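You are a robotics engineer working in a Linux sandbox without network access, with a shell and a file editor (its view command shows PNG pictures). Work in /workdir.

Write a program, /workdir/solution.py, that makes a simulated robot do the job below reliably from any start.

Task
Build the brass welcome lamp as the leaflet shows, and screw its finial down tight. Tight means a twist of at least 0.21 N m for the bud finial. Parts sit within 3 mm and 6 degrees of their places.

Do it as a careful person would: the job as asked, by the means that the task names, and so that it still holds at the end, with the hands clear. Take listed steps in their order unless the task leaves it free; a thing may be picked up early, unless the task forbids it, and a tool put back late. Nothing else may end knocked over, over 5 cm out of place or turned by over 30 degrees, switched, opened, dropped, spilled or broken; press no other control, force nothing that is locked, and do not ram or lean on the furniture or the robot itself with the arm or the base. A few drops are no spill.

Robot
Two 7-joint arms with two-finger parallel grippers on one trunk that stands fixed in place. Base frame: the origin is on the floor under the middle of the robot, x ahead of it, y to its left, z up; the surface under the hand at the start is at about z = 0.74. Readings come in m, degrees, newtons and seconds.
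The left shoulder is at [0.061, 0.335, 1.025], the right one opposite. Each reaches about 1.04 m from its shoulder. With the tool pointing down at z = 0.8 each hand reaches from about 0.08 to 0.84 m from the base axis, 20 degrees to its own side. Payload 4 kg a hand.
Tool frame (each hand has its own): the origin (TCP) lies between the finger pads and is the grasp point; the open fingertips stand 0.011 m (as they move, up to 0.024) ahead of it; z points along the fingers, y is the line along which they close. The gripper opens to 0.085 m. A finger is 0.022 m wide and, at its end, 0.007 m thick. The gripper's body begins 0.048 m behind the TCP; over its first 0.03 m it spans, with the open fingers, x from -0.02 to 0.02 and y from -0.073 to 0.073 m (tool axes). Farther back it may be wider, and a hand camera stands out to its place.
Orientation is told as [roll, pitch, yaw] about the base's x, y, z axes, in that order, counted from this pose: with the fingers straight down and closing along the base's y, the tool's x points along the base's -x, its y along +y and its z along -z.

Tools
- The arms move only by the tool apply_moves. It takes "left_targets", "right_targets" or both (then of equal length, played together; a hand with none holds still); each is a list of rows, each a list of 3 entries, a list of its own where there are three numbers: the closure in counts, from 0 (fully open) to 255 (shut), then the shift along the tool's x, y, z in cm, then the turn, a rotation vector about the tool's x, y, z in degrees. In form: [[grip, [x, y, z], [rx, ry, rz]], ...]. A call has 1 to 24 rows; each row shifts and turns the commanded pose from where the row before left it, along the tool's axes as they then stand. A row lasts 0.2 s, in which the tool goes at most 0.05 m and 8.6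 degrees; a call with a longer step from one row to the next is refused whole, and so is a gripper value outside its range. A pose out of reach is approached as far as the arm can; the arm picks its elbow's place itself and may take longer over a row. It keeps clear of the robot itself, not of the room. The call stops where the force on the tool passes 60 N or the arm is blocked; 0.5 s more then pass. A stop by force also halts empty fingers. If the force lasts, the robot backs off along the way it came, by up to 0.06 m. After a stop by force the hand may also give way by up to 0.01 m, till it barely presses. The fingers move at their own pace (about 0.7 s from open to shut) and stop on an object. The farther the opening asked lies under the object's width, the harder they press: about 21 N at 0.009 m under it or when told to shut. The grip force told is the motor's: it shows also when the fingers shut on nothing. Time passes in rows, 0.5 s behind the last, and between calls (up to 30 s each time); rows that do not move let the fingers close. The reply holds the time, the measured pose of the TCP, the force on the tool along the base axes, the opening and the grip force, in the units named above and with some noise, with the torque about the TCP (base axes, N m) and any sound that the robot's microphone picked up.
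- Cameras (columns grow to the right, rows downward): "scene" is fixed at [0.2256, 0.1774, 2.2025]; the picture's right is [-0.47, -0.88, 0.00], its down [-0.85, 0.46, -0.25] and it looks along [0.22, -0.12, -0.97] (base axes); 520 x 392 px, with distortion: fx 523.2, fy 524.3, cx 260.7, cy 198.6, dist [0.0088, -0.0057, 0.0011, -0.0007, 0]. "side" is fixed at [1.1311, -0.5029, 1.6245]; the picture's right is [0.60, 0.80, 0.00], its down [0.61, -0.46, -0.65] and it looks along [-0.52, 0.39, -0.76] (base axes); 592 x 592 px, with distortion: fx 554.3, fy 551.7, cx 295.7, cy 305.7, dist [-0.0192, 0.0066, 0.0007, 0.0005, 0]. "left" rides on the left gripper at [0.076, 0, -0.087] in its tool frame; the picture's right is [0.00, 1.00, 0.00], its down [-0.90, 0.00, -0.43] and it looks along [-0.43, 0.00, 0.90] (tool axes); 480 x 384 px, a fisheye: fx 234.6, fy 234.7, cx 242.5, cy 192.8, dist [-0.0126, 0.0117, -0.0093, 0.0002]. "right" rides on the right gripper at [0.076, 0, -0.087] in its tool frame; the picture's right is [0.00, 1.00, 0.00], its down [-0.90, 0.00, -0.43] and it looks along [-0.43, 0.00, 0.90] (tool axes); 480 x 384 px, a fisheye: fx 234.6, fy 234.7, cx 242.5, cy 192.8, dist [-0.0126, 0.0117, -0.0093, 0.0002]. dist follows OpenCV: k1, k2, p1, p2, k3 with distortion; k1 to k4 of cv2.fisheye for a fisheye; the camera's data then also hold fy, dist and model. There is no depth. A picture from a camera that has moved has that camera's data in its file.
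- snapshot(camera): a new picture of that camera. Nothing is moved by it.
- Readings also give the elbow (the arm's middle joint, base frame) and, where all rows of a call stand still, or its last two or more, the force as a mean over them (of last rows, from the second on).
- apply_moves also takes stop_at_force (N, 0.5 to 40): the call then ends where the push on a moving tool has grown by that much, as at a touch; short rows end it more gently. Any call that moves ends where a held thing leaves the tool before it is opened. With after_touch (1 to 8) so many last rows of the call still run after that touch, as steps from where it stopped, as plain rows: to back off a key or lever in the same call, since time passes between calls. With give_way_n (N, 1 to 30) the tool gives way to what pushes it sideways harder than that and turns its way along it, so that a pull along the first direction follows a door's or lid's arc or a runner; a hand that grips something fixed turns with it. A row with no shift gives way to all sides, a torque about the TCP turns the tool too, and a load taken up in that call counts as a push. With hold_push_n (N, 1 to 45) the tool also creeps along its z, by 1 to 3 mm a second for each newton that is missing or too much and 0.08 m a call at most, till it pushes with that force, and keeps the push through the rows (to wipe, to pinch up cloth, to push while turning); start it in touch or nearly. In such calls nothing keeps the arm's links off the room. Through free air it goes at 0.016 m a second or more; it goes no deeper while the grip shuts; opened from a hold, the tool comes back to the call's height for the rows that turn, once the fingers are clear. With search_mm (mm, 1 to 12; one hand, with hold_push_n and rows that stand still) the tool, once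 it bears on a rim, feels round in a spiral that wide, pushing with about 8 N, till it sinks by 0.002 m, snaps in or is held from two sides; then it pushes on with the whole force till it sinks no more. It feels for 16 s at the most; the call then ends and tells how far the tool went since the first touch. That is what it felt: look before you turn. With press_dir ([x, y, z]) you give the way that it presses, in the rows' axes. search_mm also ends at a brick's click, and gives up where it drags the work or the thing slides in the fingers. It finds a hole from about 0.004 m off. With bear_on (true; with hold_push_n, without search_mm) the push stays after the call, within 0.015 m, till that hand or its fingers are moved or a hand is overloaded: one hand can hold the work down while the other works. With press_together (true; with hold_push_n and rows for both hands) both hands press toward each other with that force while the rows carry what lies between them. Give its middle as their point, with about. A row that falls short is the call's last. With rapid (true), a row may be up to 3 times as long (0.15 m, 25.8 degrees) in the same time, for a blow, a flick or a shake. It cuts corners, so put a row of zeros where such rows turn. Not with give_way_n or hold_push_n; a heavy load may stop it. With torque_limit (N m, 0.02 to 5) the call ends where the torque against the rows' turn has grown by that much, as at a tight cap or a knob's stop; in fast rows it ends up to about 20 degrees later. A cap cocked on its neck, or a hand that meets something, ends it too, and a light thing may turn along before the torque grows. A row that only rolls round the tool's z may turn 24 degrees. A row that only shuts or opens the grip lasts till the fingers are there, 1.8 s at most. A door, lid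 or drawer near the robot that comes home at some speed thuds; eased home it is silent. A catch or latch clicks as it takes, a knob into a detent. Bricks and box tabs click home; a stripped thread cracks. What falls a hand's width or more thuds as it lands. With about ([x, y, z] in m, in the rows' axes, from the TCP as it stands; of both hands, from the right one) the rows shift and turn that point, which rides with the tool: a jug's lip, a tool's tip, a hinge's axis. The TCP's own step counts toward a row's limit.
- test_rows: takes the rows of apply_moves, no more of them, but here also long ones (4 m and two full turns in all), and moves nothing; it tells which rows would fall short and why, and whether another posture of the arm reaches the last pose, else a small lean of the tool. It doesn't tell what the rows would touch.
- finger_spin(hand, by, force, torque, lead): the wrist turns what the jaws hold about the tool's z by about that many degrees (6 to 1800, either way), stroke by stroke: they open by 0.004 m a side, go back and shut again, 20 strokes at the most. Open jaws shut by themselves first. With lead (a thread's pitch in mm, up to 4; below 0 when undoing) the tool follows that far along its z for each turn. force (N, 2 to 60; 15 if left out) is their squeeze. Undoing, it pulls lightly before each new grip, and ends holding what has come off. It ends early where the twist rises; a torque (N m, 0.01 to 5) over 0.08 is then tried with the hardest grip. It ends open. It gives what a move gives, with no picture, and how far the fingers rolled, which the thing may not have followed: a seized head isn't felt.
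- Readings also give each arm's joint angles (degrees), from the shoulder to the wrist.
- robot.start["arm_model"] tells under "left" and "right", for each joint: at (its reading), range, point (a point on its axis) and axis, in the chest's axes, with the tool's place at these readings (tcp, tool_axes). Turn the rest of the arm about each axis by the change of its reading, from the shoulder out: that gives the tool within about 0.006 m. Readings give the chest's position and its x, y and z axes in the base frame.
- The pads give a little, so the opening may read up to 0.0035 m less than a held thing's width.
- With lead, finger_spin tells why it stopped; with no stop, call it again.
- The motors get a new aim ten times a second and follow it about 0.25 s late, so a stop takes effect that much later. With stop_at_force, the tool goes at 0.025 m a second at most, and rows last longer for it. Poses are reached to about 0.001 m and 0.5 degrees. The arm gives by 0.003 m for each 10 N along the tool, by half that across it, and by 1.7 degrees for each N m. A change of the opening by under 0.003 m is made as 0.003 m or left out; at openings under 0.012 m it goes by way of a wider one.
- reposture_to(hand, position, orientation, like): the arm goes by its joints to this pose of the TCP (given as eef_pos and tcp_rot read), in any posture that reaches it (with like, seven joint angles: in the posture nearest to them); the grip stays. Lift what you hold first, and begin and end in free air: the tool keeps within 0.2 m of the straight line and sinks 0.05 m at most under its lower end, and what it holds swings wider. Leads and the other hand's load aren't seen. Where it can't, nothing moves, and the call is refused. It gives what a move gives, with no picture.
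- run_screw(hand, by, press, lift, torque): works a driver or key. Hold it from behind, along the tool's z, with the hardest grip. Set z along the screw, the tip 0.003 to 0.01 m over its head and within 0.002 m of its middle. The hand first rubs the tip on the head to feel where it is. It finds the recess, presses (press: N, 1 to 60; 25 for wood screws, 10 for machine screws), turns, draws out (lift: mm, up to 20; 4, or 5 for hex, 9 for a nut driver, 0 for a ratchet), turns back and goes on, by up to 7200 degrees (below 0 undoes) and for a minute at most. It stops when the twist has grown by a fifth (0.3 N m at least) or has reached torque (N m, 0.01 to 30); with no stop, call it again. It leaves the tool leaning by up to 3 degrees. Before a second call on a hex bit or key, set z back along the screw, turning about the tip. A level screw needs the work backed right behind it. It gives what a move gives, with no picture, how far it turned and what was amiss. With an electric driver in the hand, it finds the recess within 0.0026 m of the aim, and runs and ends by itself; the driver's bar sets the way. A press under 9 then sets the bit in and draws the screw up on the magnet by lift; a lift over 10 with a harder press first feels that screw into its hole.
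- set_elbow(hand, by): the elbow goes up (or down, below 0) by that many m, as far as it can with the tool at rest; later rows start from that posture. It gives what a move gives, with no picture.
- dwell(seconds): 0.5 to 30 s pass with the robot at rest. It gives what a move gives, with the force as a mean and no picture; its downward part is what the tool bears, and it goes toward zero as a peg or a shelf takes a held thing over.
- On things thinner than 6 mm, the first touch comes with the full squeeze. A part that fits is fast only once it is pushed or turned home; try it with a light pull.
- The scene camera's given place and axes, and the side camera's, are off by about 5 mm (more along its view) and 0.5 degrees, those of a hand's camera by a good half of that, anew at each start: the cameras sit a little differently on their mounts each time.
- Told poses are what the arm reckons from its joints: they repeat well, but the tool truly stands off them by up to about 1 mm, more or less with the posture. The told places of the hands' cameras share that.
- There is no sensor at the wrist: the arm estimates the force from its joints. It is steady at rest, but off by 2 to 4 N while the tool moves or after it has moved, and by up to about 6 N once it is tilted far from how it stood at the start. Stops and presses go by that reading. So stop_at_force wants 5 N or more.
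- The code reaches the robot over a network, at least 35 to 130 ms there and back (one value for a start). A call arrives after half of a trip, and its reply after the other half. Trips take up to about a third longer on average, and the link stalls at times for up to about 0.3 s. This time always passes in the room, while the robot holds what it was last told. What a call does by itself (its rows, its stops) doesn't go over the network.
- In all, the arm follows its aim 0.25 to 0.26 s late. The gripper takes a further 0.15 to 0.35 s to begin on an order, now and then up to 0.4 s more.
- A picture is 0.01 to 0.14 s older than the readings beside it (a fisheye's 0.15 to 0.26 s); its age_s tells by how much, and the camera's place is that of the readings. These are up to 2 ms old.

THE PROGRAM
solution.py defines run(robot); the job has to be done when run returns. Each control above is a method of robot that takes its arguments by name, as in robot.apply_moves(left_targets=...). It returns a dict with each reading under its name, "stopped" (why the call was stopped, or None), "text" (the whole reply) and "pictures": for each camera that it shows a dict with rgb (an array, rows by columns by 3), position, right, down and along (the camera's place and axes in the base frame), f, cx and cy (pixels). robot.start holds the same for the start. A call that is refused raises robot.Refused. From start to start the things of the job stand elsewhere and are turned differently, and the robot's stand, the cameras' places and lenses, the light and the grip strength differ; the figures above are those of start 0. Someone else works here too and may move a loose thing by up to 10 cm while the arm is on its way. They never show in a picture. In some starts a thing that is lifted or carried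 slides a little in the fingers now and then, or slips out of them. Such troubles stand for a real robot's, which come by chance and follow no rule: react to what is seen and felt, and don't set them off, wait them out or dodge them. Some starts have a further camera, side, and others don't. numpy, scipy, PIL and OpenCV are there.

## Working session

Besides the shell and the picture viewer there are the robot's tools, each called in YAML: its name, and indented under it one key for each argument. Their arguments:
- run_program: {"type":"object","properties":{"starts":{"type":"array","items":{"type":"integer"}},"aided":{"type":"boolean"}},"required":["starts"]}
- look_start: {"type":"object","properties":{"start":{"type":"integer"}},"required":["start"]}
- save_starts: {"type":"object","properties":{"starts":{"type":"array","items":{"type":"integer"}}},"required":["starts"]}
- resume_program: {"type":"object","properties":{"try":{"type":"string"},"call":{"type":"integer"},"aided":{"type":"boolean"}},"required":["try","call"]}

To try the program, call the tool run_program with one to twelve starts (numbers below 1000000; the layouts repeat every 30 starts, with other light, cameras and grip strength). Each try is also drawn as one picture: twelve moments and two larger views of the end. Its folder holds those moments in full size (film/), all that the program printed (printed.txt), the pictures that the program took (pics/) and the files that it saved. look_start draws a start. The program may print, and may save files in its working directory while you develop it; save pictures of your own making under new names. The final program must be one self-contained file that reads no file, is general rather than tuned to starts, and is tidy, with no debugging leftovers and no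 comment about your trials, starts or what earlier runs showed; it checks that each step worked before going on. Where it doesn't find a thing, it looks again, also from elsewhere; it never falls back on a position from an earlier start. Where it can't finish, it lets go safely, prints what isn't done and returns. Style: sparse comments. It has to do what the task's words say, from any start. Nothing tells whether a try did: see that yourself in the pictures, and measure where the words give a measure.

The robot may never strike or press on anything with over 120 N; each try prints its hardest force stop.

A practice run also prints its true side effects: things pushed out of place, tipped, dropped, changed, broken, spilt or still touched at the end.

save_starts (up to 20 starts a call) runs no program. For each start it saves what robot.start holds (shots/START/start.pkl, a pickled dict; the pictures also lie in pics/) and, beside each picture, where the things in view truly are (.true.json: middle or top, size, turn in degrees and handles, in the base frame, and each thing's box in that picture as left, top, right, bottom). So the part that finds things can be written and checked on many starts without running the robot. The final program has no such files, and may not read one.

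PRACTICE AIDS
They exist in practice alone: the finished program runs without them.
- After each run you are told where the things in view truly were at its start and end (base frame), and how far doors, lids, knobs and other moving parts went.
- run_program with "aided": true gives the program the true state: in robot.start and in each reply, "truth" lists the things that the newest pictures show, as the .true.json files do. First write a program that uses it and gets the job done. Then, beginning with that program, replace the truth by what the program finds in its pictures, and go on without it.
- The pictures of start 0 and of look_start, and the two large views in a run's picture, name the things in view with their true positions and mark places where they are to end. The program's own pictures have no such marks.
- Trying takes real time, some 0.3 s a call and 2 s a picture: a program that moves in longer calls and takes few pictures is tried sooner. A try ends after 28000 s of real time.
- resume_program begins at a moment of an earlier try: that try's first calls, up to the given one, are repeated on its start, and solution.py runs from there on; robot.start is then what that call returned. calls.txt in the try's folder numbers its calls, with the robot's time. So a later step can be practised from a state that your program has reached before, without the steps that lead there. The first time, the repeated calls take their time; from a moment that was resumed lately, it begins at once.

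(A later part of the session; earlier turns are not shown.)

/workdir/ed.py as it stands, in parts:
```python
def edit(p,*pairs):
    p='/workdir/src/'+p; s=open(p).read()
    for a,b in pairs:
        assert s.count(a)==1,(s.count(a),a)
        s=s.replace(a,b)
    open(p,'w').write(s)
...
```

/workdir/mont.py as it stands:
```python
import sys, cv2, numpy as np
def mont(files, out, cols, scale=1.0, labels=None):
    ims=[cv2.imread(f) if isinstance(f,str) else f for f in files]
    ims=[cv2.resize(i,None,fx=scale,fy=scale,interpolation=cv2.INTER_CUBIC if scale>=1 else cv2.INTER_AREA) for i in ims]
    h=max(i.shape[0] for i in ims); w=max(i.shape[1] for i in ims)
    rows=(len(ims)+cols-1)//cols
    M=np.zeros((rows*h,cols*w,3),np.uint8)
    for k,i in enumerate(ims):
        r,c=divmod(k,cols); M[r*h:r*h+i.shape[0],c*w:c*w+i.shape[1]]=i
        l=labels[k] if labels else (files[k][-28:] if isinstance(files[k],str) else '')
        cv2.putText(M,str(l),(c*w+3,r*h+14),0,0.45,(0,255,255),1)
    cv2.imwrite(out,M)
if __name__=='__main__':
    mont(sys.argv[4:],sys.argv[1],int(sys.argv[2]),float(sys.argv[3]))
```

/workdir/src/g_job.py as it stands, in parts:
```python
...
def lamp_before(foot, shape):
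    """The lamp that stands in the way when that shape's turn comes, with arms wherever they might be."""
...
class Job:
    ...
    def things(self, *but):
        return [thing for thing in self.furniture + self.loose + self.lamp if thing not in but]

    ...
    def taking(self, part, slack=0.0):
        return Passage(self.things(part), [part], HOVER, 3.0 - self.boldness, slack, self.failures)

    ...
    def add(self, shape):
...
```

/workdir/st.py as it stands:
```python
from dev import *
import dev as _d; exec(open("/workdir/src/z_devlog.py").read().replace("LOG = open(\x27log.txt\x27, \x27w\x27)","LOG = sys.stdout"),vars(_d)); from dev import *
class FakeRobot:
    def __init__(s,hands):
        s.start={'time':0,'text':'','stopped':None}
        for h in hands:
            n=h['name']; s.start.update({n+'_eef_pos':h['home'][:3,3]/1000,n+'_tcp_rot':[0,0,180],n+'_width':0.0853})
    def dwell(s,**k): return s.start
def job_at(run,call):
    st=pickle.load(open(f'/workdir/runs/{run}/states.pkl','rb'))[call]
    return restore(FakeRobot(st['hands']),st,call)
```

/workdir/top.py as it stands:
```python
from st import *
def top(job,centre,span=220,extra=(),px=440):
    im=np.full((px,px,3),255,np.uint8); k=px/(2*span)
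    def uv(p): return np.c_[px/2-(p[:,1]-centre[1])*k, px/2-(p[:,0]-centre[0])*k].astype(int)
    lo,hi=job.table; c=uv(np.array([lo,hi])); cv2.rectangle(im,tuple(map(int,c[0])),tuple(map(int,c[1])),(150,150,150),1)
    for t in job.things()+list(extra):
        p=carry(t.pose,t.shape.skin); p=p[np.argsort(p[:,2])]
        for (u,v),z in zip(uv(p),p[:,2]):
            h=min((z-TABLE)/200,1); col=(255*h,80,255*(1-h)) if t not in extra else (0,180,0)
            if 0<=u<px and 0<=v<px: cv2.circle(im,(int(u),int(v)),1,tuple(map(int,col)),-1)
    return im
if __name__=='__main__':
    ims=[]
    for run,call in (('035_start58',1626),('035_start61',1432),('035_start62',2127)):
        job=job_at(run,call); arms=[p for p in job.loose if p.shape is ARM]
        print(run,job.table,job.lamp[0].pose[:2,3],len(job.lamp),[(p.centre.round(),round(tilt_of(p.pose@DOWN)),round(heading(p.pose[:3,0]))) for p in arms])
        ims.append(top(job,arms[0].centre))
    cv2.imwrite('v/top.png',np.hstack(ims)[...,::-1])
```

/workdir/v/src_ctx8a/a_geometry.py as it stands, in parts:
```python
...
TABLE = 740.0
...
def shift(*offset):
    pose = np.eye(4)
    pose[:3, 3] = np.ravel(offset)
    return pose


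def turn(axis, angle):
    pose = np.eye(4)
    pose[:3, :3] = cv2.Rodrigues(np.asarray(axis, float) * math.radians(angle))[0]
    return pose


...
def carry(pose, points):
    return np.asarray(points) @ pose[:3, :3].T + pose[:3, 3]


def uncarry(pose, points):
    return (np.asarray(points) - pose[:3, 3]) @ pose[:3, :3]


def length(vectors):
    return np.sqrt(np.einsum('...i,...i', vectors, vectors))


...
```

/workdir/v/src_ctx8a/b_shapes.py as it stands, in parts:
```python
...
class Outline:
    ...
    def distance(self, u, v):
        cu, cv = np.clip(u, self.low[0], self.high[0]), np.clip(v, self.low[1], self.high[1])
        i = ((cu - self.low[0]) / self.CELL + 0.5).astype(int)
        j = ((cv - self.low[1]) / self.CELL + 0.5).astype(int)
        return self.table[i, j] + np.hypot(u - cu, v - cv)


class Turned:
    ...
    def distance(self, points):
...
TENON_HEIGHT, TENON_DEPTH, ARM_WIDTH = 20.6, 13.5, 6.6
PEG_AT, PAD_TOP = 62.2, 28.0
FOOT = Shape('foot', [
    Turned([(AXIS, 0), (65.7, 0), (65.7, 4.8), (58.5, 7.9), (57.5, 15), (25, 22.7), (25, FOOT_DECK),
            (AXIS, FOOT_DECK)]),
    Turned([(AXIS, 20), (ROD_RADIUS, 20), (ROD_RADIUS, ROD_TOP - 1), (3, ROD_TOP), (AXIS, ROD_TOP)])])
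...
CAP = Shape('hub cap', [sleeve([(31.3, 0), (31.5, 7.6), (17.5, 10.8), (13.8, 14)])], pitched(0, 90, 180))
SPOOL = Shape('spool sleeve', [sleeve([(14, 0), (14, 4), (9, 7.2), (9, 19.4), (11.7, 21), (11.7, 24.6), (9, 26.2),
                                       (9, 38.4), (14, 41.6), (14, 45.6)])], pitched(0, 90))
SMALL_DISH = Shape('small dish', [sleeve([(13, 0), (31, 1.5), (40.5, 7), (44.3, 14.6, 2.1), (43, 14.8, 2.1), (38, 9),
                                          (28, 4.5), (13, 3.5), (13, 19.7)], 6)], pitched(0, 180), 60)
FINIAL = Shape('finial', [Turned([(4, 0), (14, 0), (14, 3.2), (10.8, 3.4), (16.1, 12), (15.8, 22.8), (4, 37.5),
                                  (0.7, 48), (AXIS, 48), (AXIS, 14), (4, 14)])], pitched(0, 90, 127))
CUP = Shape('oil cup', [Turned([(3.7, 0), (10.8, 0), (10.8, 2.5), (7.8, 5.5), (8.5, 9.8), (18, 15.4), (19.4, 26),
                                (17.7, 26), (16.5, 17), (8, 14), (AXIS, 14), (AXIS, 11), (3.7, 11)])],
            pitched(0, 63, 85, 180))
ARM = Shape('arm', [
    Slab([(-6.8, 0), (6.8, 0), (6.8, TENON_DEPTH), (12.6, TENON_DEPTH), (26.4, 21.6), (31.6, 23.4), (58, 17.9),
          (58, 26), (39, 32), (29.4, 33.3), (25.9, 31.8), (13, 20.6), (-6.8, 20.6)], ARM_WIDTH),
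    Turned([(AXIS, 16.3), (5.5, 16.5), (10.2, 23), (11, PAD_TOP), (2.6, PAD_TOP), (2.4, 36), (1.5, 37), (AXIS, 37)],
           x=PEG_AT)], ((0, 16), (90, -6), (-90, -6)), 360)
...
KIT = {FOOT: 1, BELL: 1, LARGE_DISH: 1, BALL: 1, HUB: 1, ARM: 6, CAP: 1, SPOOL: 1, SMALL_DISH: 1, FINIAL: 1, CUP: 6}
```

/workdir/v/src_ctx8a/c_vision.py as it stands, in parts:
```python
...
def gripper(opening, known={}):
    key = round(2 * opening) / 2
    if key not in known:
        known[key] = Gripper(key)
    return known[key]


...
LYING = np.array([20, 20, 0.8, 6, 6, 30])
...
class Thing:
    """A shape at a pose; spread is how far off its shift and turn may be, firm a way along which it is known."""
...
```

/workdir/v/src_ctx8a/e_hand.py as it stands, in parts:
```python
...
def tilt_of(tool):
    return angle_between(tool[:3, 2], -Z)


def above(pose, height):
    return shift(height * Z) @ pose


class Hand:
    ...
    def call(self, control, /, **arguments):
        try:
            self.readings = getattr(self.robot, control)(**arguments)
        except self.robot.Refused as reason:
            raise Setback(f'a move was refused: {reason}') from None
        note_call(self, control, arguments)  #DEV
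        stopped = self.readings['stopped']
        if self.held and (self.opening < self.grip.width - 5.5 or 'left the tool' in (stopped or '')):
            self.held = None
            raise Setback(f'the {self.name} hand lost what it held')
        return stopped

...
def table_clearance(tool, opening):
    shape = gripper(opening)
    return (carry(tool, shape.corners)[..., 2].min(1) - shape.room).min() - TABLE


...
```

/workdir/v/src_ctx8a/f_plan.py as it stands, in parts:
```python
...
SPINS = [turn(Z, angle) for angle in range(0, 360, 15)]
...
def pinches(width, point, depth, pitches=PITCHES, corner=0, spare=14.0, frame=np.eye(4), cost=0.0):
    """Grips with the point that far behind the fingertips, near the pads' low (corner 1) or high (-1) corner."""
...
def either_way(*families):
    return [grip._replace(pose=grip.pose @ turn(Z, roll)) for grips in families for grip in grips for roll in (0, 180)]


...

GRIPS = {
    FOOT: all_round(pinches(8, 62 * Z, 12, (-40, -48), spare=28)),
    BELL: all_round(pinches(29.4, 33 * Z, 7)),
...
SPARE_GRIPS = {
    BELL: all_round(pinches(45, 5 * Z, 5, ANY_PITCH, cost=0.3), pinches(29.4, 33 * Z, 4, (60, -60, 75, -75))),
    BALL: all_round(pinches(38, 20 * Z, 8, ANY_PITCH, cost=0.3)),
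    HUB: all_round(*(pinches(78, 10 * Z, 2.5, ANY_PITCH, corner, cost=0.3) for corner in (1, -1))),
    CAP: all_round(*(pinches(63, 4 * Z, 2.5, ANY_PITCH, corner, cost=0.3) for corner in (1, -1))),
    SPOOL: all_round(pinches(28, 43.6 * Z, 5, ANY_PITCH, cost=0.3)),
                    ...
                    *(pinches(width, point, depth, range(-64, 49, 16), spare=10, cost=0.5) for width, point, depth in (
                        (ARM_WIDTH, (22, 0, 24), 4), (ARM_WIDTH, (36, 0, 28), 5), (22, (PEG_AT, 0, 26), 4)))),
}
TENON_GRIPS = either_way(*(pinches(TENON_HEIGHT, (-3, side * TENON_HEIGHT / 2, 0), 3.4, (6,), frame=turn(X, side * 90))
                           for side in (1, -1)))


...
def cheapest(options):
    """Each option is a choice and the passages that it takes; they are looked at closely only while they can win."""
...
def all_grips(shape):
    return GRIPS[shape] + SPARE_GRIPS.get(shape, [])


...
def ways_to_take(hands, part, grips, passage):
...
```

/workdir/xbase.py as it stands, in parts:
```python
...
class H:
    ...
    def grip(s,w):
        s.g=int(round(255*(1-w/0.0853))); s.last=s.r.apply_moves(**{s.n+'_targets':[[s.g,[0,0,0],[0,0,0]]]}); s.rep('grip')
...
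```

View /workdir/v/top.png

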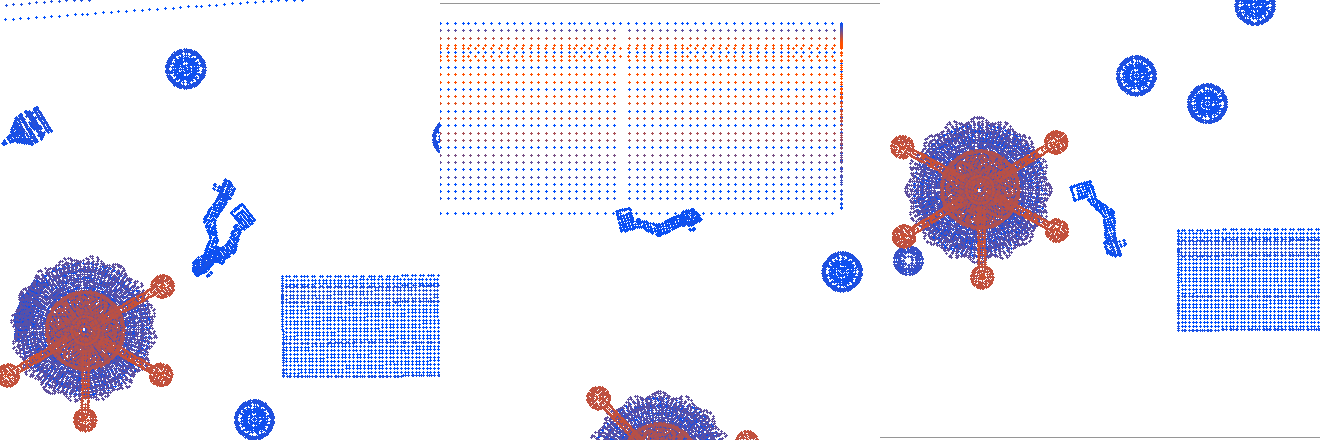

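View /workdir/v/d.png

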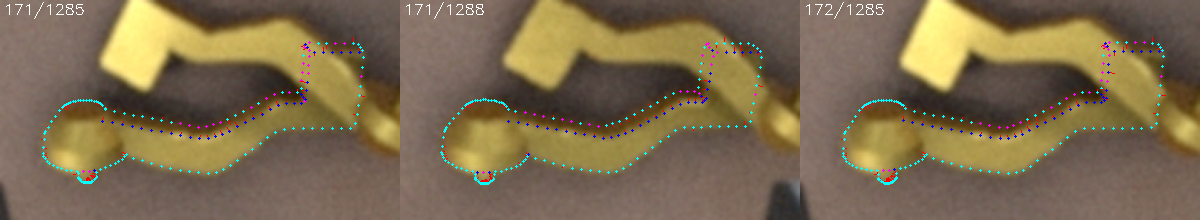

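```bash
cd /workdir; mkdir -p v/src_ctx9a; cp src/* v/src_ctx9a/; for s in 58 59 61 62 63; do grep -A14 '^ADD arm' runs/035_start$s/log.txt | grep '^ \.' | grep -o ' w[0-9.]*' | awk '{w=substr($1,2)} w<10{print w}' | sort -n | head -2 | tr '\n' ' '; done; echo; cat src/d_survey.py | sed -n 95,302p
```

```text
def largest(mask):
    labels, count = ndimage.label(mask)
    return labels == 1 + np.argmax(np.bincount(labels.ravel(), minlength=2)[1:]) if count else mask


def find_leaflet(likeness):
    """The leaflet, if there is one, by its lower edge and corners on a map of how much the table looks like paper."""
    cells, matches = np.stack(np.mgrid[-50:51, -85:86], -1) * CELL, []
    for yaw in range(-20, 21):
        x, y = np.moveaxis(cells @ turn(Z, yaw)[:2, :2], -1, 0)
        gap = np.maximum(-x, np.abs(y) - LEAFLET.high[1])
        pattern = np.float32(np.sign(-gap) * (np.abs(gap) < 15) * (x < 45))
        _, score, _, (j, i) = cv2.minMaxLoc(cv2.filter2D(likeness, -1, pattern / np.abs(pattern).sum()))
        matches.append((score, yaw, i, j))
    score, yaw, i, j = max(matches)
    return [Thing(LEAFLET, shift(*GRID[i, j], TABLE) @ turn(Z, yaw))] if score > 0.4 else []


def find_rack(pose, views):
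    """The rack near that pose, placed by its row of dark slots."""
    views = best_views(Thing(RACK, pose), views, 6)
    slots = [(-33, y, 20) for y in range(-100, 101, 40)]
    wood = [(-33, y, 20) for y in (-114, -80, -40, 0, 40, 80, 114)] + [(32, y, 24) for y in (-110, 0, 110)]
    poses = [pose @ turn(Z, half + yaw) @ shift(*offset, 0) for half in (0, 180) for yaw in range(-6, 7, 2)
             for offset in lattice((-33, -24), (33, 24), 3.0)]
    points = np.array([carry(pose, slots + wood) for pose in poses])
    light = sum(read(view.maps, view.project(points))[..., 0] for view in views)
    rack = Thing(RACK, poses[np.argmax(light[:, len(slots):].mean(1) - light[:, :len(slots)].mean(1))])
    fit(rack, views, fine=(4, 2.5, 1.5))
    return rack


def find_furniture(views):
    """The table's low and high corner, and the leaflet and the rack on it."""
    columns = GRID.reshape(-1, 2)
    seen, passed = votes(views, columns, TABLE + np.array([2.0, 18.0]), (is_table, is_paper, is_wood, is_brass))
    table, paper, wood, brass = (passed / np.maximum(seen, 2)[:, None]).reshape(4, *GRID.shape[:2], 2)
    top = GRID[largest(ndimage.binary_opening(table[..., 0] > 0.5, iterations=2))]
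    low, high = np.percentile(top, 0.2, 0), np.percentile(top, 99.8, 0)
    inside = ((GRID > low + 15) & (GRID < high - 15)).all(-1)
    things = find_leaflet(np.where(inside, paper[..., 0] - table[..., 0], -1))
    board = largest(ndimage.binary_opening(inside & (wood[..., 1] + brass[..., 1] > 0.7)
                                           & ndimage.binary_closing(wood[..., 1] > 0.5, iterations=5), iterations=2))
    if board.sum() * CELL ** 2 > 8000:
        centre, (first, second), yaw = cv2.minAreaRect(GRID[board].astype(np.float32))
        things.append(find_rack(shift(*centre, TABLE) @ turn(Z, yaw + 90 * (first > second)), views))
    return low, high, things


def footprint(shape, rest, yaw):
    cells = np.round(carry(turn(Z, yaw) @ rest, shape.skin[shape.skin[:, 2] < 50])[:, :2] / CELL).astype(int)
    half = np.abs(cells).max() + 1
    image = np.zeros((2 * half + 1,) * 2, bool)
    image[cells[:, 0] + half, cells[:, 1] + half] = True
    return ndimage.binary_fill_holes(image).astype(np.float32)


def footprints(shape, number, cache={}):
    if (shape, number) not in cache:
        upright = abs(shape.rests[number][2, 2]) > 0.99 and shape is not ARM
        yaws = np.arange(0, shape.period or 1, shape.period / 4 or 1) if upright else np.arange(0, 360, 12)
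        cache[shape, number] = [(yaw, footprint(shape, shape.rests[number], yaw)) for yaw in yaws]
    return cache[shape, number]


def matches(blob, shape, number, peaks):
    """Where a footprint lies best in the blob, for each yaw: the share of it in the blob, its size, yaw and cell."""
    padded = np.pad(blob, 28).astype(np.float32)
    for yaw, image in footprints(shape, number):
        if blob.sum() > 0.45 * image.sum():
            covered = ndimage.uniform_filter(cv2.matchTemplate(padded, image, cv2.TM_CCORR), 3)
            for _ in range(peaks):
                _, most, _, (j, i) = cv2.minMaxLoc(covered)
                yield most / image.sum(), image.sum(), yaw, np.array([i, j]) + len(image) // 2 - 28
                cv2.circle(covered, (j, i), 6, 0, -1)


def guesses(blob, origin, shapes, thorough):
    """Shapes and resting poses whose footprints are much like the blob or, if thorough, like any part of it."""
    found = []
    for shape in shapes:
        for number, rest in enumerate(shape.rests):
            tries = sorted(matches(blob, shape, number, 3 if thorough else 1), key=lambda match: -match[0])
            if thorough:
                tries = [match for match in tries if match[0] > max(0.75 * tries[0][0], 0.4)]
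                tries = tries[:12] if shape is ARM else [match for match in tries if match[2] % 24 == 0]
            elif len(tries) > 4:
                tries = tries[:1] + [match for match in tries if abs(wrap(match[2] - tries[0][2])) > 100][:1]
            spread = LYING if thorough and abs(rest[2, 2]) < 0.9 else RESTING
            for share, size, yaw, cell in tries:
                pose = shift(*origin + cell * CELL, TABLE) @ turn(Z, yaw) @ rest
                found.append((share / (blob.sum() / size + 1 - share), Thing(shape, pose, spread)))
    found.sort(key=lambda entry: -entry[0])
    return [thing for score, thing in found[:100 if thorough else 14] if thorough or score > 0.6 * found[0][0]]


def raised(thing, others):
    """Ways in which a part could lie on or in the rack instead of flat on the table."""
    rack = next((other for other in others if other.shape is RACK), None)
    if rack is None or rack.distance(carry(thing.pose, thing.shape.skin)).min() > -1.5:
        return [thing]
    across, options = unit(np.cross(Z, thing.pose[:3, 0] + 1e-6 * X)), []
    pitch, roll = across * (15 if thing.shape is ARM else 35), np.cross(across, Z) * 35
    for tip in (0 * pitch, pitch, -pitch, roll, -roll):
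        pose = nudged(thing.pose, np.r_[0, 0, 0, tip], thing.centre)
        points = carry(pose, thing.shape.skin)
        lift = next(up for up in np.arange(TABLE - points[:, 2].min(), 60, 1.5)
                    if rack.distance(points + up * Z).min() > -1.5)
        options.append(Thing(thing.shape, shift(lift * Z) @ pose, LOOSE))
    return options


def brass_map(views, low, high, furniture, lamp):
    """The cells of the grid over which there is something of brass, other than the lamp."""
    region = ((GRID > low - 10) & (GRID < high + 10)).all(-1)
    for thing in (*furniture, *lamp):
        if thing.shape is not RACK:
            region &= thing.distance(np.insert(GRID, 2, TABLE + 3, -1)) > 3
    seen, (brass, table) = votes(views, GRID[region], LEVELS, (is_brass, is_table), lamp)
    mask = np.zeros(GRID.shape[:2], bool)
    mask[region] = ((seen[:, None] >= 2) & (brass >= 0.7 * seen[:, None]) & (table <= 0.15 * seen[:, None])).any(1)
    return mask


def find_parts(views, low, high, furniture, wanted, lamp=()):
    """The loose parts that these views show, the plain ones first; wanted tells how many of each shape there can be."""
    mask, parts = brass_map(views, low, high, furniture, lamp), []
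    racks = [thing for thing in furniture if thing.shape is RACK]
    for thorough, least in ((False, 0.58), (False, 0.5), (True, 0.55), (True, 0.45), (True, 0.35)):
        left = collections.Counter(wanted) - collections.Counter(part.shape for part in parts)
        labels, _ = ndimage.label(ndimage.binary_closing(mask, np.ones((2, 2))), np.ones((3, 3)))
        scored = []
        for number, box in enumerate(ndimage.find_objects(labels), 1):
            blob = ndimage.binary_fill_holes(labels[box] == number)
            if blob.sum() * CELL ** 2 > 220:
                flat = guesses(blob, GRID[box][0, 0], left, thorough)
                options = [option for thing in flat for option in raised(thing, racks)]
                scored += likeliest(options, views, [*racks, *lamp, *parts], thorough)
        for score, thing in sorted(scored, key=lambda entry: -entry[0]):
            if score > least and left[thing.shape] and not any(clash(thing, part) for part in parts):
                left[thing.shape] -= 1
                thing.score, thing.pose = score, levelled(thing)
                parts.append(thing)
                mask[mask] = ~under(thing, GRID[mask])
    for part in parts:
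        second_look(part, views, [*racks, *lamp, *parts])
    return parts


def second_look(part, views, others):
    """Tries all other ways of lying for a part that fits poorly, and tells whether one has taken its place."""
    shape, place, others = part.shape, shift(*part.centre[:2], TABLE), [other for other in others if other is not part]
    present = max((score for score, _ in likeliest([Thing(shape, part.pose, part.spread)], views, others, True)),
                  default=1)
    if present > 0.72:
        return False
    flat = [Thing(shape, place @ turn(Z, yaw) @ rest, LYING if abs(rest[2, 2]) < 0.9 else RESTING)
            for number, rest in enumerate(shape.rests) for yaw, _ in footprints(shape, number)[::2]]
    options = [option for thing in flat for option in raised(thing, others)]
    score, best = max(likeliest(options, views, others, True), key=lambda entry: entry[0], default=(0, None))
    note('SECOND LOOK', shape.name, part.centre, '%.2f %.2f' % (present, score), round(tilt_of(part.pose @ DOWN)), best and round(tilt_of(best.pose @ DOWN)))  #DEV
    if score < max(present + 0.05, 0.5):
        return False
    part.pose, part.spread = levelled(best), best.spread
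    return True


def likeliest(options, views, others, thorough):
    """Those of a blob's options that fit nearly as well as the best, with their scores."""
    views = best_views(options[0], views, 6) if options else []
    if len(views) < 2:
        return []
    others = [other for other in others if length(other.centre - options[0].centre) < other.shape.radius + 130]
    scored = [(fit(thing, views, others, coarse=(5, 3, 2), fine=()), thing) for thing in options]
    if thorough:
        scored.sort(key=lambda entry: -entry[0])
        scored = [((score + 2 * fit(thing, views, others)) / 3, thing) for score, thing in scored[:14]]
    else:
        scored = [(score * plausibility(thing, views), thing) for score, thing in scored]
    best = max(score for score, _ in scored)
    return [(score, thing) for score, thing in scored if score > 0.8 * best]


def plausibility(thing, views):
    """A weight for the way the thing lies and, for a cup, for whether its wick shows."""
    upright = thing.pose[2, 2] > 0.9
    if thing.shape is CUP and upright:
        wick = [read(view.maps, view.project(carry(thing.pose, [[19 * Z]])))[0, 0] for view in views[:3]]
        return 1.3 if np.median([brass < 0.6 and light > 60 for light, _, brass in wick]) else 0.75
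    return 1.0 if thing.shape is ARM or (thing.shape is FINIAL) != upright else 0.88


def levelled(thing):
    """The pose of a round thing that leans, spun so that its y axis is level."""
    up = thing.pose[2, :3]
    return thing.pose if thing.shape is ARM or abs(up[2]) > 0.95 else thing.pose @ turn(Z, heading(-up))


def clash(first, second):
    gap = length(first.centre - second.centre)
    return gap < 12 or (gap < 110 and first.distance(carry(second.pose, second.shape.skin)).min() < -2.5)


def under(thing, columns):
    levels = np.arange(TABLE, TABLE + 60, 3.0)
    return np.min([thing.distance(np.insert(columns, 2, level, -1)) for level in levels], 0) < 7
```

```bash
cd /workdir; for s in 58 59 61 62 63; do awk '/^ADD arm/{n=60} /^ADD [^a]/{n=0} n>0{n--; print}' runs/035_start$s/log.txt | grep '^ \.' | grep -o ' w[0-9.]*' | awk '{w=substr($1,2)+0} w<10{print w}' | sort -n | sed -n '1p;10p;$p' | tr '\n' ' '; echo; done; sed -n 1,120p src/c_vision.py | grep -n -A32 'def gripper\|class Gripper\|def tip_depth' | head -80; grep -n 'RESTING\s*=\|LYING\s*=\|LOOSE\s*=' src/*
```

```text
6.8 6.8 7.2 
6.8 6.8 7.2 
6.7 6.7 7.2 
6.7 6.7 7.3 
6.7 6.7 7.2 
7:def tip_depth(opening):
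8-    return math.sqrt(57.15 ** 2 - (opening / 2 - 5.35) ** 2) - 32.4
9-
10-
11:class Gripper:
12-    """The hand as boxes in the tool frame, each with the room that it should be given."""
13-
14-    def __init__(self, opening):
15-        tip, side = tip_depth(opening), opening / 2
16-        paired = [((-11, side, tip - 38), (11, side + 7.5, tip), 0),
17-                  ((-9, side + 3, tip - 38), (9, side + 14, tip - 5), 0),
18-                  ((-18, side + 2, tip - 52), (18, side + 17, tip - 33), 1),
19-                  ((-18, 8, -70), (18, side * 0.3 + 62, tip - 44), 1)]
20-        boxes = paired + [((a, -e, c), (d, -b, f), room) for (a, b, c), (d, e, f), room in paired]
21-        boxes += [((-20, -45, -100), (20, 45, -48), 2), ((-38, -38, -170), (38, 38, -80), 2),
22-                  ((-54, -16, -118), (-30, 16, -82), 2), ((-46, -46, -330), (46, 46, -140), 6),
23-                  ((38, -46, -172), (82, 46, -138), 5), ((38, -16, -140), (99, 16, -92), 3),
24-                  ((64, -16, -100), (92, 16, -82), 3)]
25-        self.lows, self.highs, self.room = (np.array(column, float) for column in zip(*boxes))
26-        self.corners = np.array([list(itertools.product(*zip(*box))) for box in zip(self.lows, self.highs)])
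27-        self.centre, self.radius = np.array([0, 0, -150.0]), 200.0
28-
29-    def distance(self, points):
30-        return box_distance(points[..., None, :], self.lows, self.highs).min(-1)
31-
32-    @functools.cached_property
33-    def skin(self):
34-        points = np.concatenate([lattice(low, high, 7.0) for low, high in zip(self.lows, self.highs)])
35-        return points[self.distance(points) > -0.5]
36-
37-    def hides(self, points, eye, margin):
38-        """Which of these tool frame points lie behind the fingers, seen from the eye."""
39-        reach = 1 / (points - eye + 1e-9)[:, None]
40-        a, b = (self.lows[:9] - margin - eye) * reach, (self.highs[:9] + margin - eye) * reach
41-        enters, leaves = np.minimum(a, b).max(-1), np.maximum(a, b).min(-1)
42-        return ((enters < leaves) & (enters < 1) & (leaves > 0)).any(1)
43-
--
45:def gripper(opening, known={}):
46-    key = round(2 * opening) / 2
47-    if key not in known:
48-        known[key] = Gripper(key)
49-    return known[key]
50-
51-
52-# ---------------------------------------------------------------- pictures
53-
54-BRASS_HUE = 0.155
55-
56-
57-def colour_maps(rgb):
58-    """How yellow and how red each pixel is, whatever its brightness."""
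59-    smooth = cv2.GaussianBlur(np.asarray(rgb, np.float32), (0, 0), 0.8)
60-    total = smooth.sum(-1) + 20
61-    return smooth @ np.float32([-0.24, 1, -0.76]) / total, (smooth[..., 0] - smooth[..., 2]) / total
62-
63-
64-class Camera:
65-    """A hand's camera: its place in the tool frame as told and as calibrated, and how it renders colours."""
66-
67-    def __init__(self, picture, tool):
68-        pose = shift(np.array(picture['position']) * 1000)
69-        left, _, right = np.linalg.svd(np.array([picture['right'], picture['down'], picture['along']]).T)
70-        pose[:3, :3] = left @ right
71-        self.told = self.pose = inverse(tool) @ pose
72-        self.focal = np.array([picture['f'], picture['fy']])
73-        self.middle = np.array([picture['cx'], picture['cy']])
74-        self.distortion = np.r_[picture['dist'][::-1], 1]
75-        self.size = np.array(np.shape(picture['rgb'])[1::-1])
76-        self.table_hue, self.saturation = 0.0, 1.0
77-
src/c_vision.py:144:RESTING = np.array([20, 20, 0.4, 0.2, 0.2, 30])
src/c_vision.py:145:LYING = np.array([20, 20, 0.8, 6, 6, 30])
src/c_vision.py:146:LOOSE = np.array([20, 20, 8, 15, 15, 30.0])
```

```bash
cd /workdir; cat > t44.py <<'EOF'
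"""coverage of grips for parts lying at random"""
from top import *
import dev
def sample(job,shape,rng):
    lo,hi=job.table
    fixed=job.things()
    while True:
        at=rng.uniform(lo+15,hi-15)
        if at[0]>900 or abs(at[1])>560: continue
        rest=shape.rests[rng.integers(len(shape.rests))]
        p=Thing(shape,shift(*at,TABLE)@turn(Z,rng.uniform(0,360))@rest,LYING)
        pts=carry(p.pose,shape.skin)
        gaps=[t.distance(pts).min() for t in fixed if length(t.centre-p.centre)<t.shape.radius+shape.radius+60]
        if min(gaps,default=99)<0: continue
        if min(gaps,default=99)>25 and rng.random()>0.1: continue
        return p,min(gaps,default=99)
if __name__=='__main__':
    shape={s.name:s for s in KIT}[sys.argv[1]]; rng=np.random.default_rng(1); ims=[]
    for run,call in (('035_start58',1626),('035_start61',1432),('035_start62',2127)):
        job=job_at(run,call); job.loose=[p for p in job.loose if p.shape is not ARM and (p.shape is not shape)]
        foot=job.lamp[0]; job.lamp=lamp_before(foot,shape)[:99] if shape is not ARM else job.lamp
        if shape is CUP: job.lamp=job_at(run,call).lamp+[t for t in lamp_before(foot,shape) if t.shape in (CAP,SPOOL,SMALL_DISH,FINIAL)]
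        bad=[];t0=time.time()
        for k in range(int(sys.argv[2])):
            p,gap=sample(job,shape,rng); job.boldness=4.5
            c,plan=cheapest(ways_to_take(job.hands,p,all_grips(shape)+TENON_GRIPS*(shape is ARM),job.taking(p)))
            if plan is None: bad.append(p)
        print(run,len(bad),'%.0fs'%(time.time()-t0)); ims.append(top(job,(650,0),620,bad,500))
    cv2.imwrite('v/top.png',np.hstack(ims)[...,::-1])
EOF
python3 t44.py arm 150
```

```text
035_start58 29 32s
035_start61 38 37s
035_start62 41 41s
```

View /workdir/v/top.png

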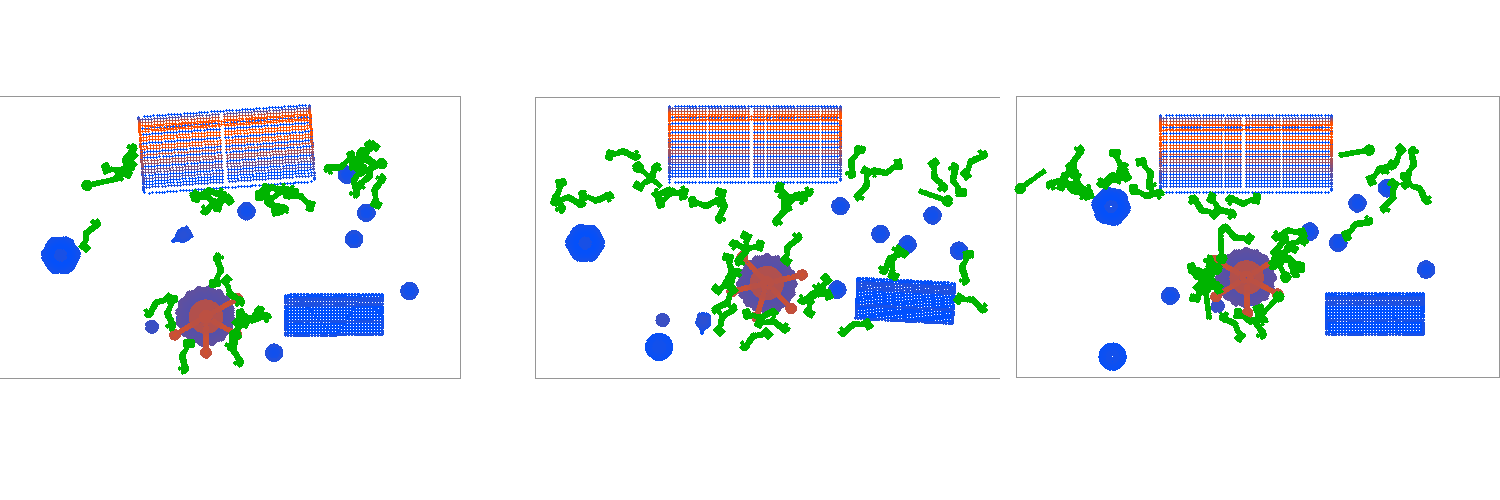

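```bash
cd /workdir; python3 - <<'EOF'
from ed import *
edit('f_plan.py',
('''GRIPS = {
    FOOT''','''def edgewise(width, x, z, depth, pitches, yaw=0, **options):
    """Grips that close in the plane of an arm that lies on either side."""
    frames = (shift(x, 0, z) @ turn(X, side * 90) @ turn(Z, side * yaw) for side in (1, -1))
    return [grip for frame in frames for grip in pinches(width, 0 * Z, depth, pitches, frame=frame, **options)]


GRIPS = {
    FOOT'''),
('''                        (ARM_WIDTH, (22, 0, 24), 4), (ARM_WIDTH, (36, 0, 28), 5), (22, (PEG_AT, 0, 26), 4)))),
}
TENON_GRIPS = either_way(*(pinches(TENON_HEIGHT, (-3, side * TENON_HEIGHT / 2, 0), 3.4, (6,), frame=turn(X, side * 90))
                           for side in (1, -1)))
''','''                        (ARM_WIDTH, (22, 0, 24), 4), (ARM_WIDTH, (36, 0, 28), 5), (22, (PEG_AT, 0, 26), 4))),
                    *(pinches(5, 33.5 * Z, 2.5, (0, 25, -25, 45, -45, 68, -68, 90, -90), 1, 10,
                              shift(PEG_AT * X) @ spin, 1.2) for spin in SPINS[:12]),
                    edgewise(20.7, PEG_AT, 26.6, 5, range(-39, 52, 15), corner=0.5, spare=10, cost=0.8),
                    edgewise(TENON_HEIGHT, 0, TENON_HEIGHT / 2, 2.7, (-39, -24, 36, 51), corner=1, spare=10, cost=0.8),
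                    edgewise(13.6, 0, 4, 0.8, (-35, -45), 90, corner=1, spare=8, cost=1.2)),
}
TENON_GRIPS = either_way(edgewise(TENON_HEIGHT, -3, TENON_HEIGHT / 2, 3.4, (6,)))
'''))
edit('e_hand.py',("self.opening < self.grip.width - 5.5 or","self.opening < max(self.grip.width - 5.5, 1) or"))
EOF
cat > t45.py <<'EOF'
from st import *
old=either_way(*(pinches(TENON_HEIGHT, (-3, side * TENON_HEIGHT / 2, 0), 3.4, (6,), frame=turn(X, side * 90)) for side in (1, -1)))
print(all(np.allclose(a.pose,b.pose) for a,b in zip(old,TENON_GRIPS)),len(all_grips(ARM)))
seen=set()
for g in SPARE_GRIPS[ARM]:
    if g.width not in (5,20.7,TENON_HEIGHT,13.6): continue
    for k,rest in enumerate(ARM.rests[:2]):
        pose=above(rest,TABLE); tool=pose@g.pose
        if tilt_of(tool)>53: continue
        own=gripper(g.width+0.2).distance(uncarry(g.pose,ARM.skin)).min(); opn=gripper(g.opening).distance(uncarry(g.pose,ARM.skin)).min()
        lean=uncarry(turn(Z,0),-tool[:3,2])[:2]
        key=(g.width,k,*(lean*20).round())
        if key in seen or (g.width==5 and k==0): continue
        seen.add(key); print(g.width,k,'tilt %.0f lean'%tilt_of(tool),(lean*10).round(0),'table %.1f own %.1f open %.1f'%(table_clearance(tool,g.width),own,opn))
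print(ARM.rests[1].round(2))
EOF
python3 t45.py
```

```text
True 452
5 1 tilt 44 lean [ 6. -4.] table -7.5 own 0.2 open 2.7
5 1 tilt 39 lean [ 6. -0.] table 2.5 own 0.2 open 3.5
5 1 tilt 50 lean [ 3. -7.] table -7.6 own -0.0 open 2.3
5 1 tilt 32 lean [ 4. -4.] table -2.1 own 0.1 open 2.7
5 1 tilt 24 lean [ 4. -0.] table 4.6 own 0.1 open 3.0
5 1 tilt 46 lean [ 1. -7.] table -6.3 own 0.0 open 1.0
5 1 tilt 24 lean [ 1. -4.] table -0.3 own 0.1 open 1.6
5 1 tilt 9 lean [ 2. -0.] table 6.9 own 0.1 open 2.1
5 1 tilt 45 lean [-1. -7.] table -5.9 own -0.0 open 1.9
5 1 tilt 23 lean [-1. -4.] table 0.2 own 0.1 open 2.2
5 1 tilt 6 lean [-1.  0.] table 7.4 own 0.1 open 1.9
5 1 tilt 49 lean [-3. -7.] table -7.5 own 0.0 open 1.4
5 1 tilt 30 lean [-3. -4.] table -1.8 own 0.1 open 2.1
5 1 tilt 21 lean [-4. -0.] table 5.1 own 0.1 open 1.6
5 1 tilt 41 lean [-5. -4.] table -4.0 own 0.1 open 2.8
5 1 tilt 36 lean [-6. -0.] table 3.1 own 0.1 open 1.0
5 1 tilt 51 lean [-8. -0.] table -12.7 own 0.2 open -0.1
20.7 1 tilt 45 lean [-7.  0.] table 2.8 own 0.2 open 5.0
20.7 1 tilt 30 lean [-5.  0.] table 3.3 own 0.2 open 5.0
20.7 1 tilt 15 lean [-3.  0.] table 3.7 own 0.2 open 5.0
20.7 1 tilt 0 lean [-0.  0.] table 6.0 own 0.2 open 5.0
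20.7 1 tilt 15 lean [3. 0.] table 4.3 own 0.2 open 5.0
20.7 1 tilt 30 lean [5. 0.] table 3.4 own 0.2 open 5.0
20.7 1 tilt 45 lean [7. 0.] table 2.8 own 0.2 open 5.0
20.6 1 tilt 45 lean [-7.  0.] table 1.1 own 0.2 open 4.9
20.6 1 tilt 30 lean [-5.  0.] table 0.9 own -0.0 open 2.3
20.6 1 tilt 30 lean [5. 0.] table 1.1 own 0.2 open 4.9
20.6 1 tilt 45 lean [7. 0.] table 1.1 own 0.2 open 4.9
13.6 1 tilt 35 lean [-1.  6.] table 1.2 own 0.2 open 2.4
13.6 1 tilt 45 lean [-1.  7.] table 1.0 own 0.2 open 4.0
[[  1.   -0.1  -0.  -33. ]
 [  0.    0.   -1.   18.5]
 [  0.1   1.    0.    4.5]
 [  0.    0.    0.    1. ]]
```

```bash
cd /workdir; sed -i 's/45, -45, 68, -68, 90, -90/45, -45, 72, -72, 90, -90/' src/f_plan.py; python3 t44.py arm 150
```

```text
035_start58 6 28s
035_start61 2 29s
035_start62 1 41s
```

View /workdir/v/top.png

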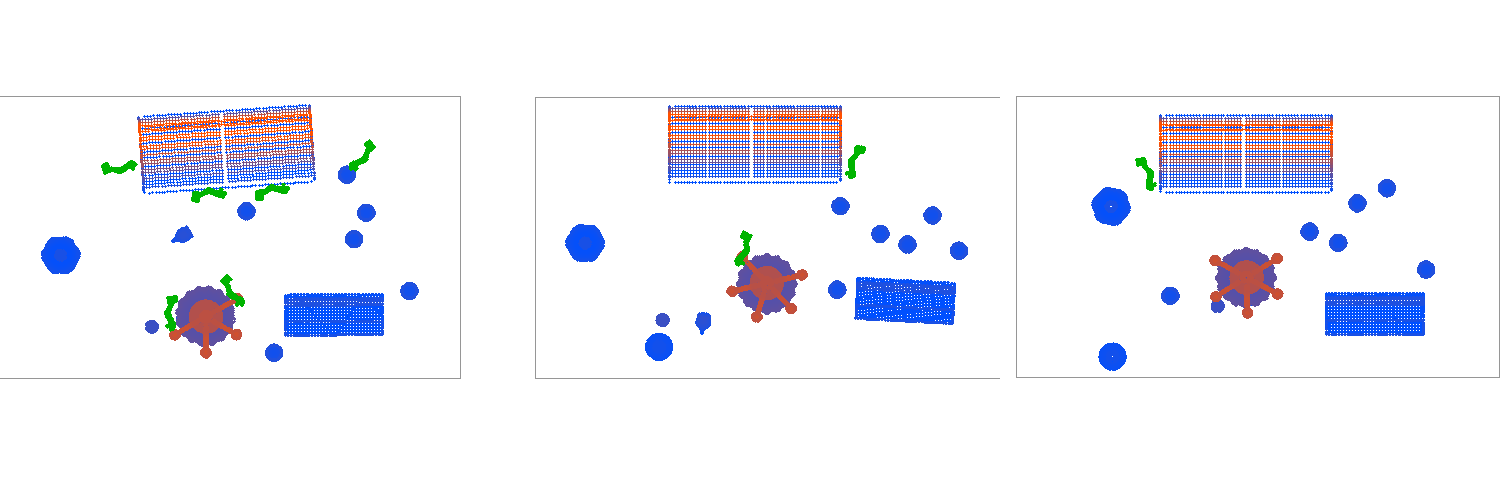

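```bash
cd /workdir; (for s in "oil cup" finial "spool sleeve" "small dish" ; do echo $s; python3 t44.py "$s" 80; cp v/top.png "v/top_${s// /_}.png"; done) 2>&1; python3 -c "
import cv2,numpy as np
cv2.imwrite('v/top.png',np.vstack([cv2.imread(f'v/top_{n}.png')[85:395] for n in ('oil_cup','finial','spool_sleeve','small_dish')]))"
```

```text
oil cup
035_start58 3 30s
035_start61 1 19s
035_start62 4 25s
finial
035_start58 6 34s
035_start61 9 22s
035_start62 9 22s
spool sleeve
035_start58 7 18s
035_start61 11 30s
035_start62 7 37s
small dish
035_start58 35 6s
035_start61 37 9s
035_start62 47 5s
```

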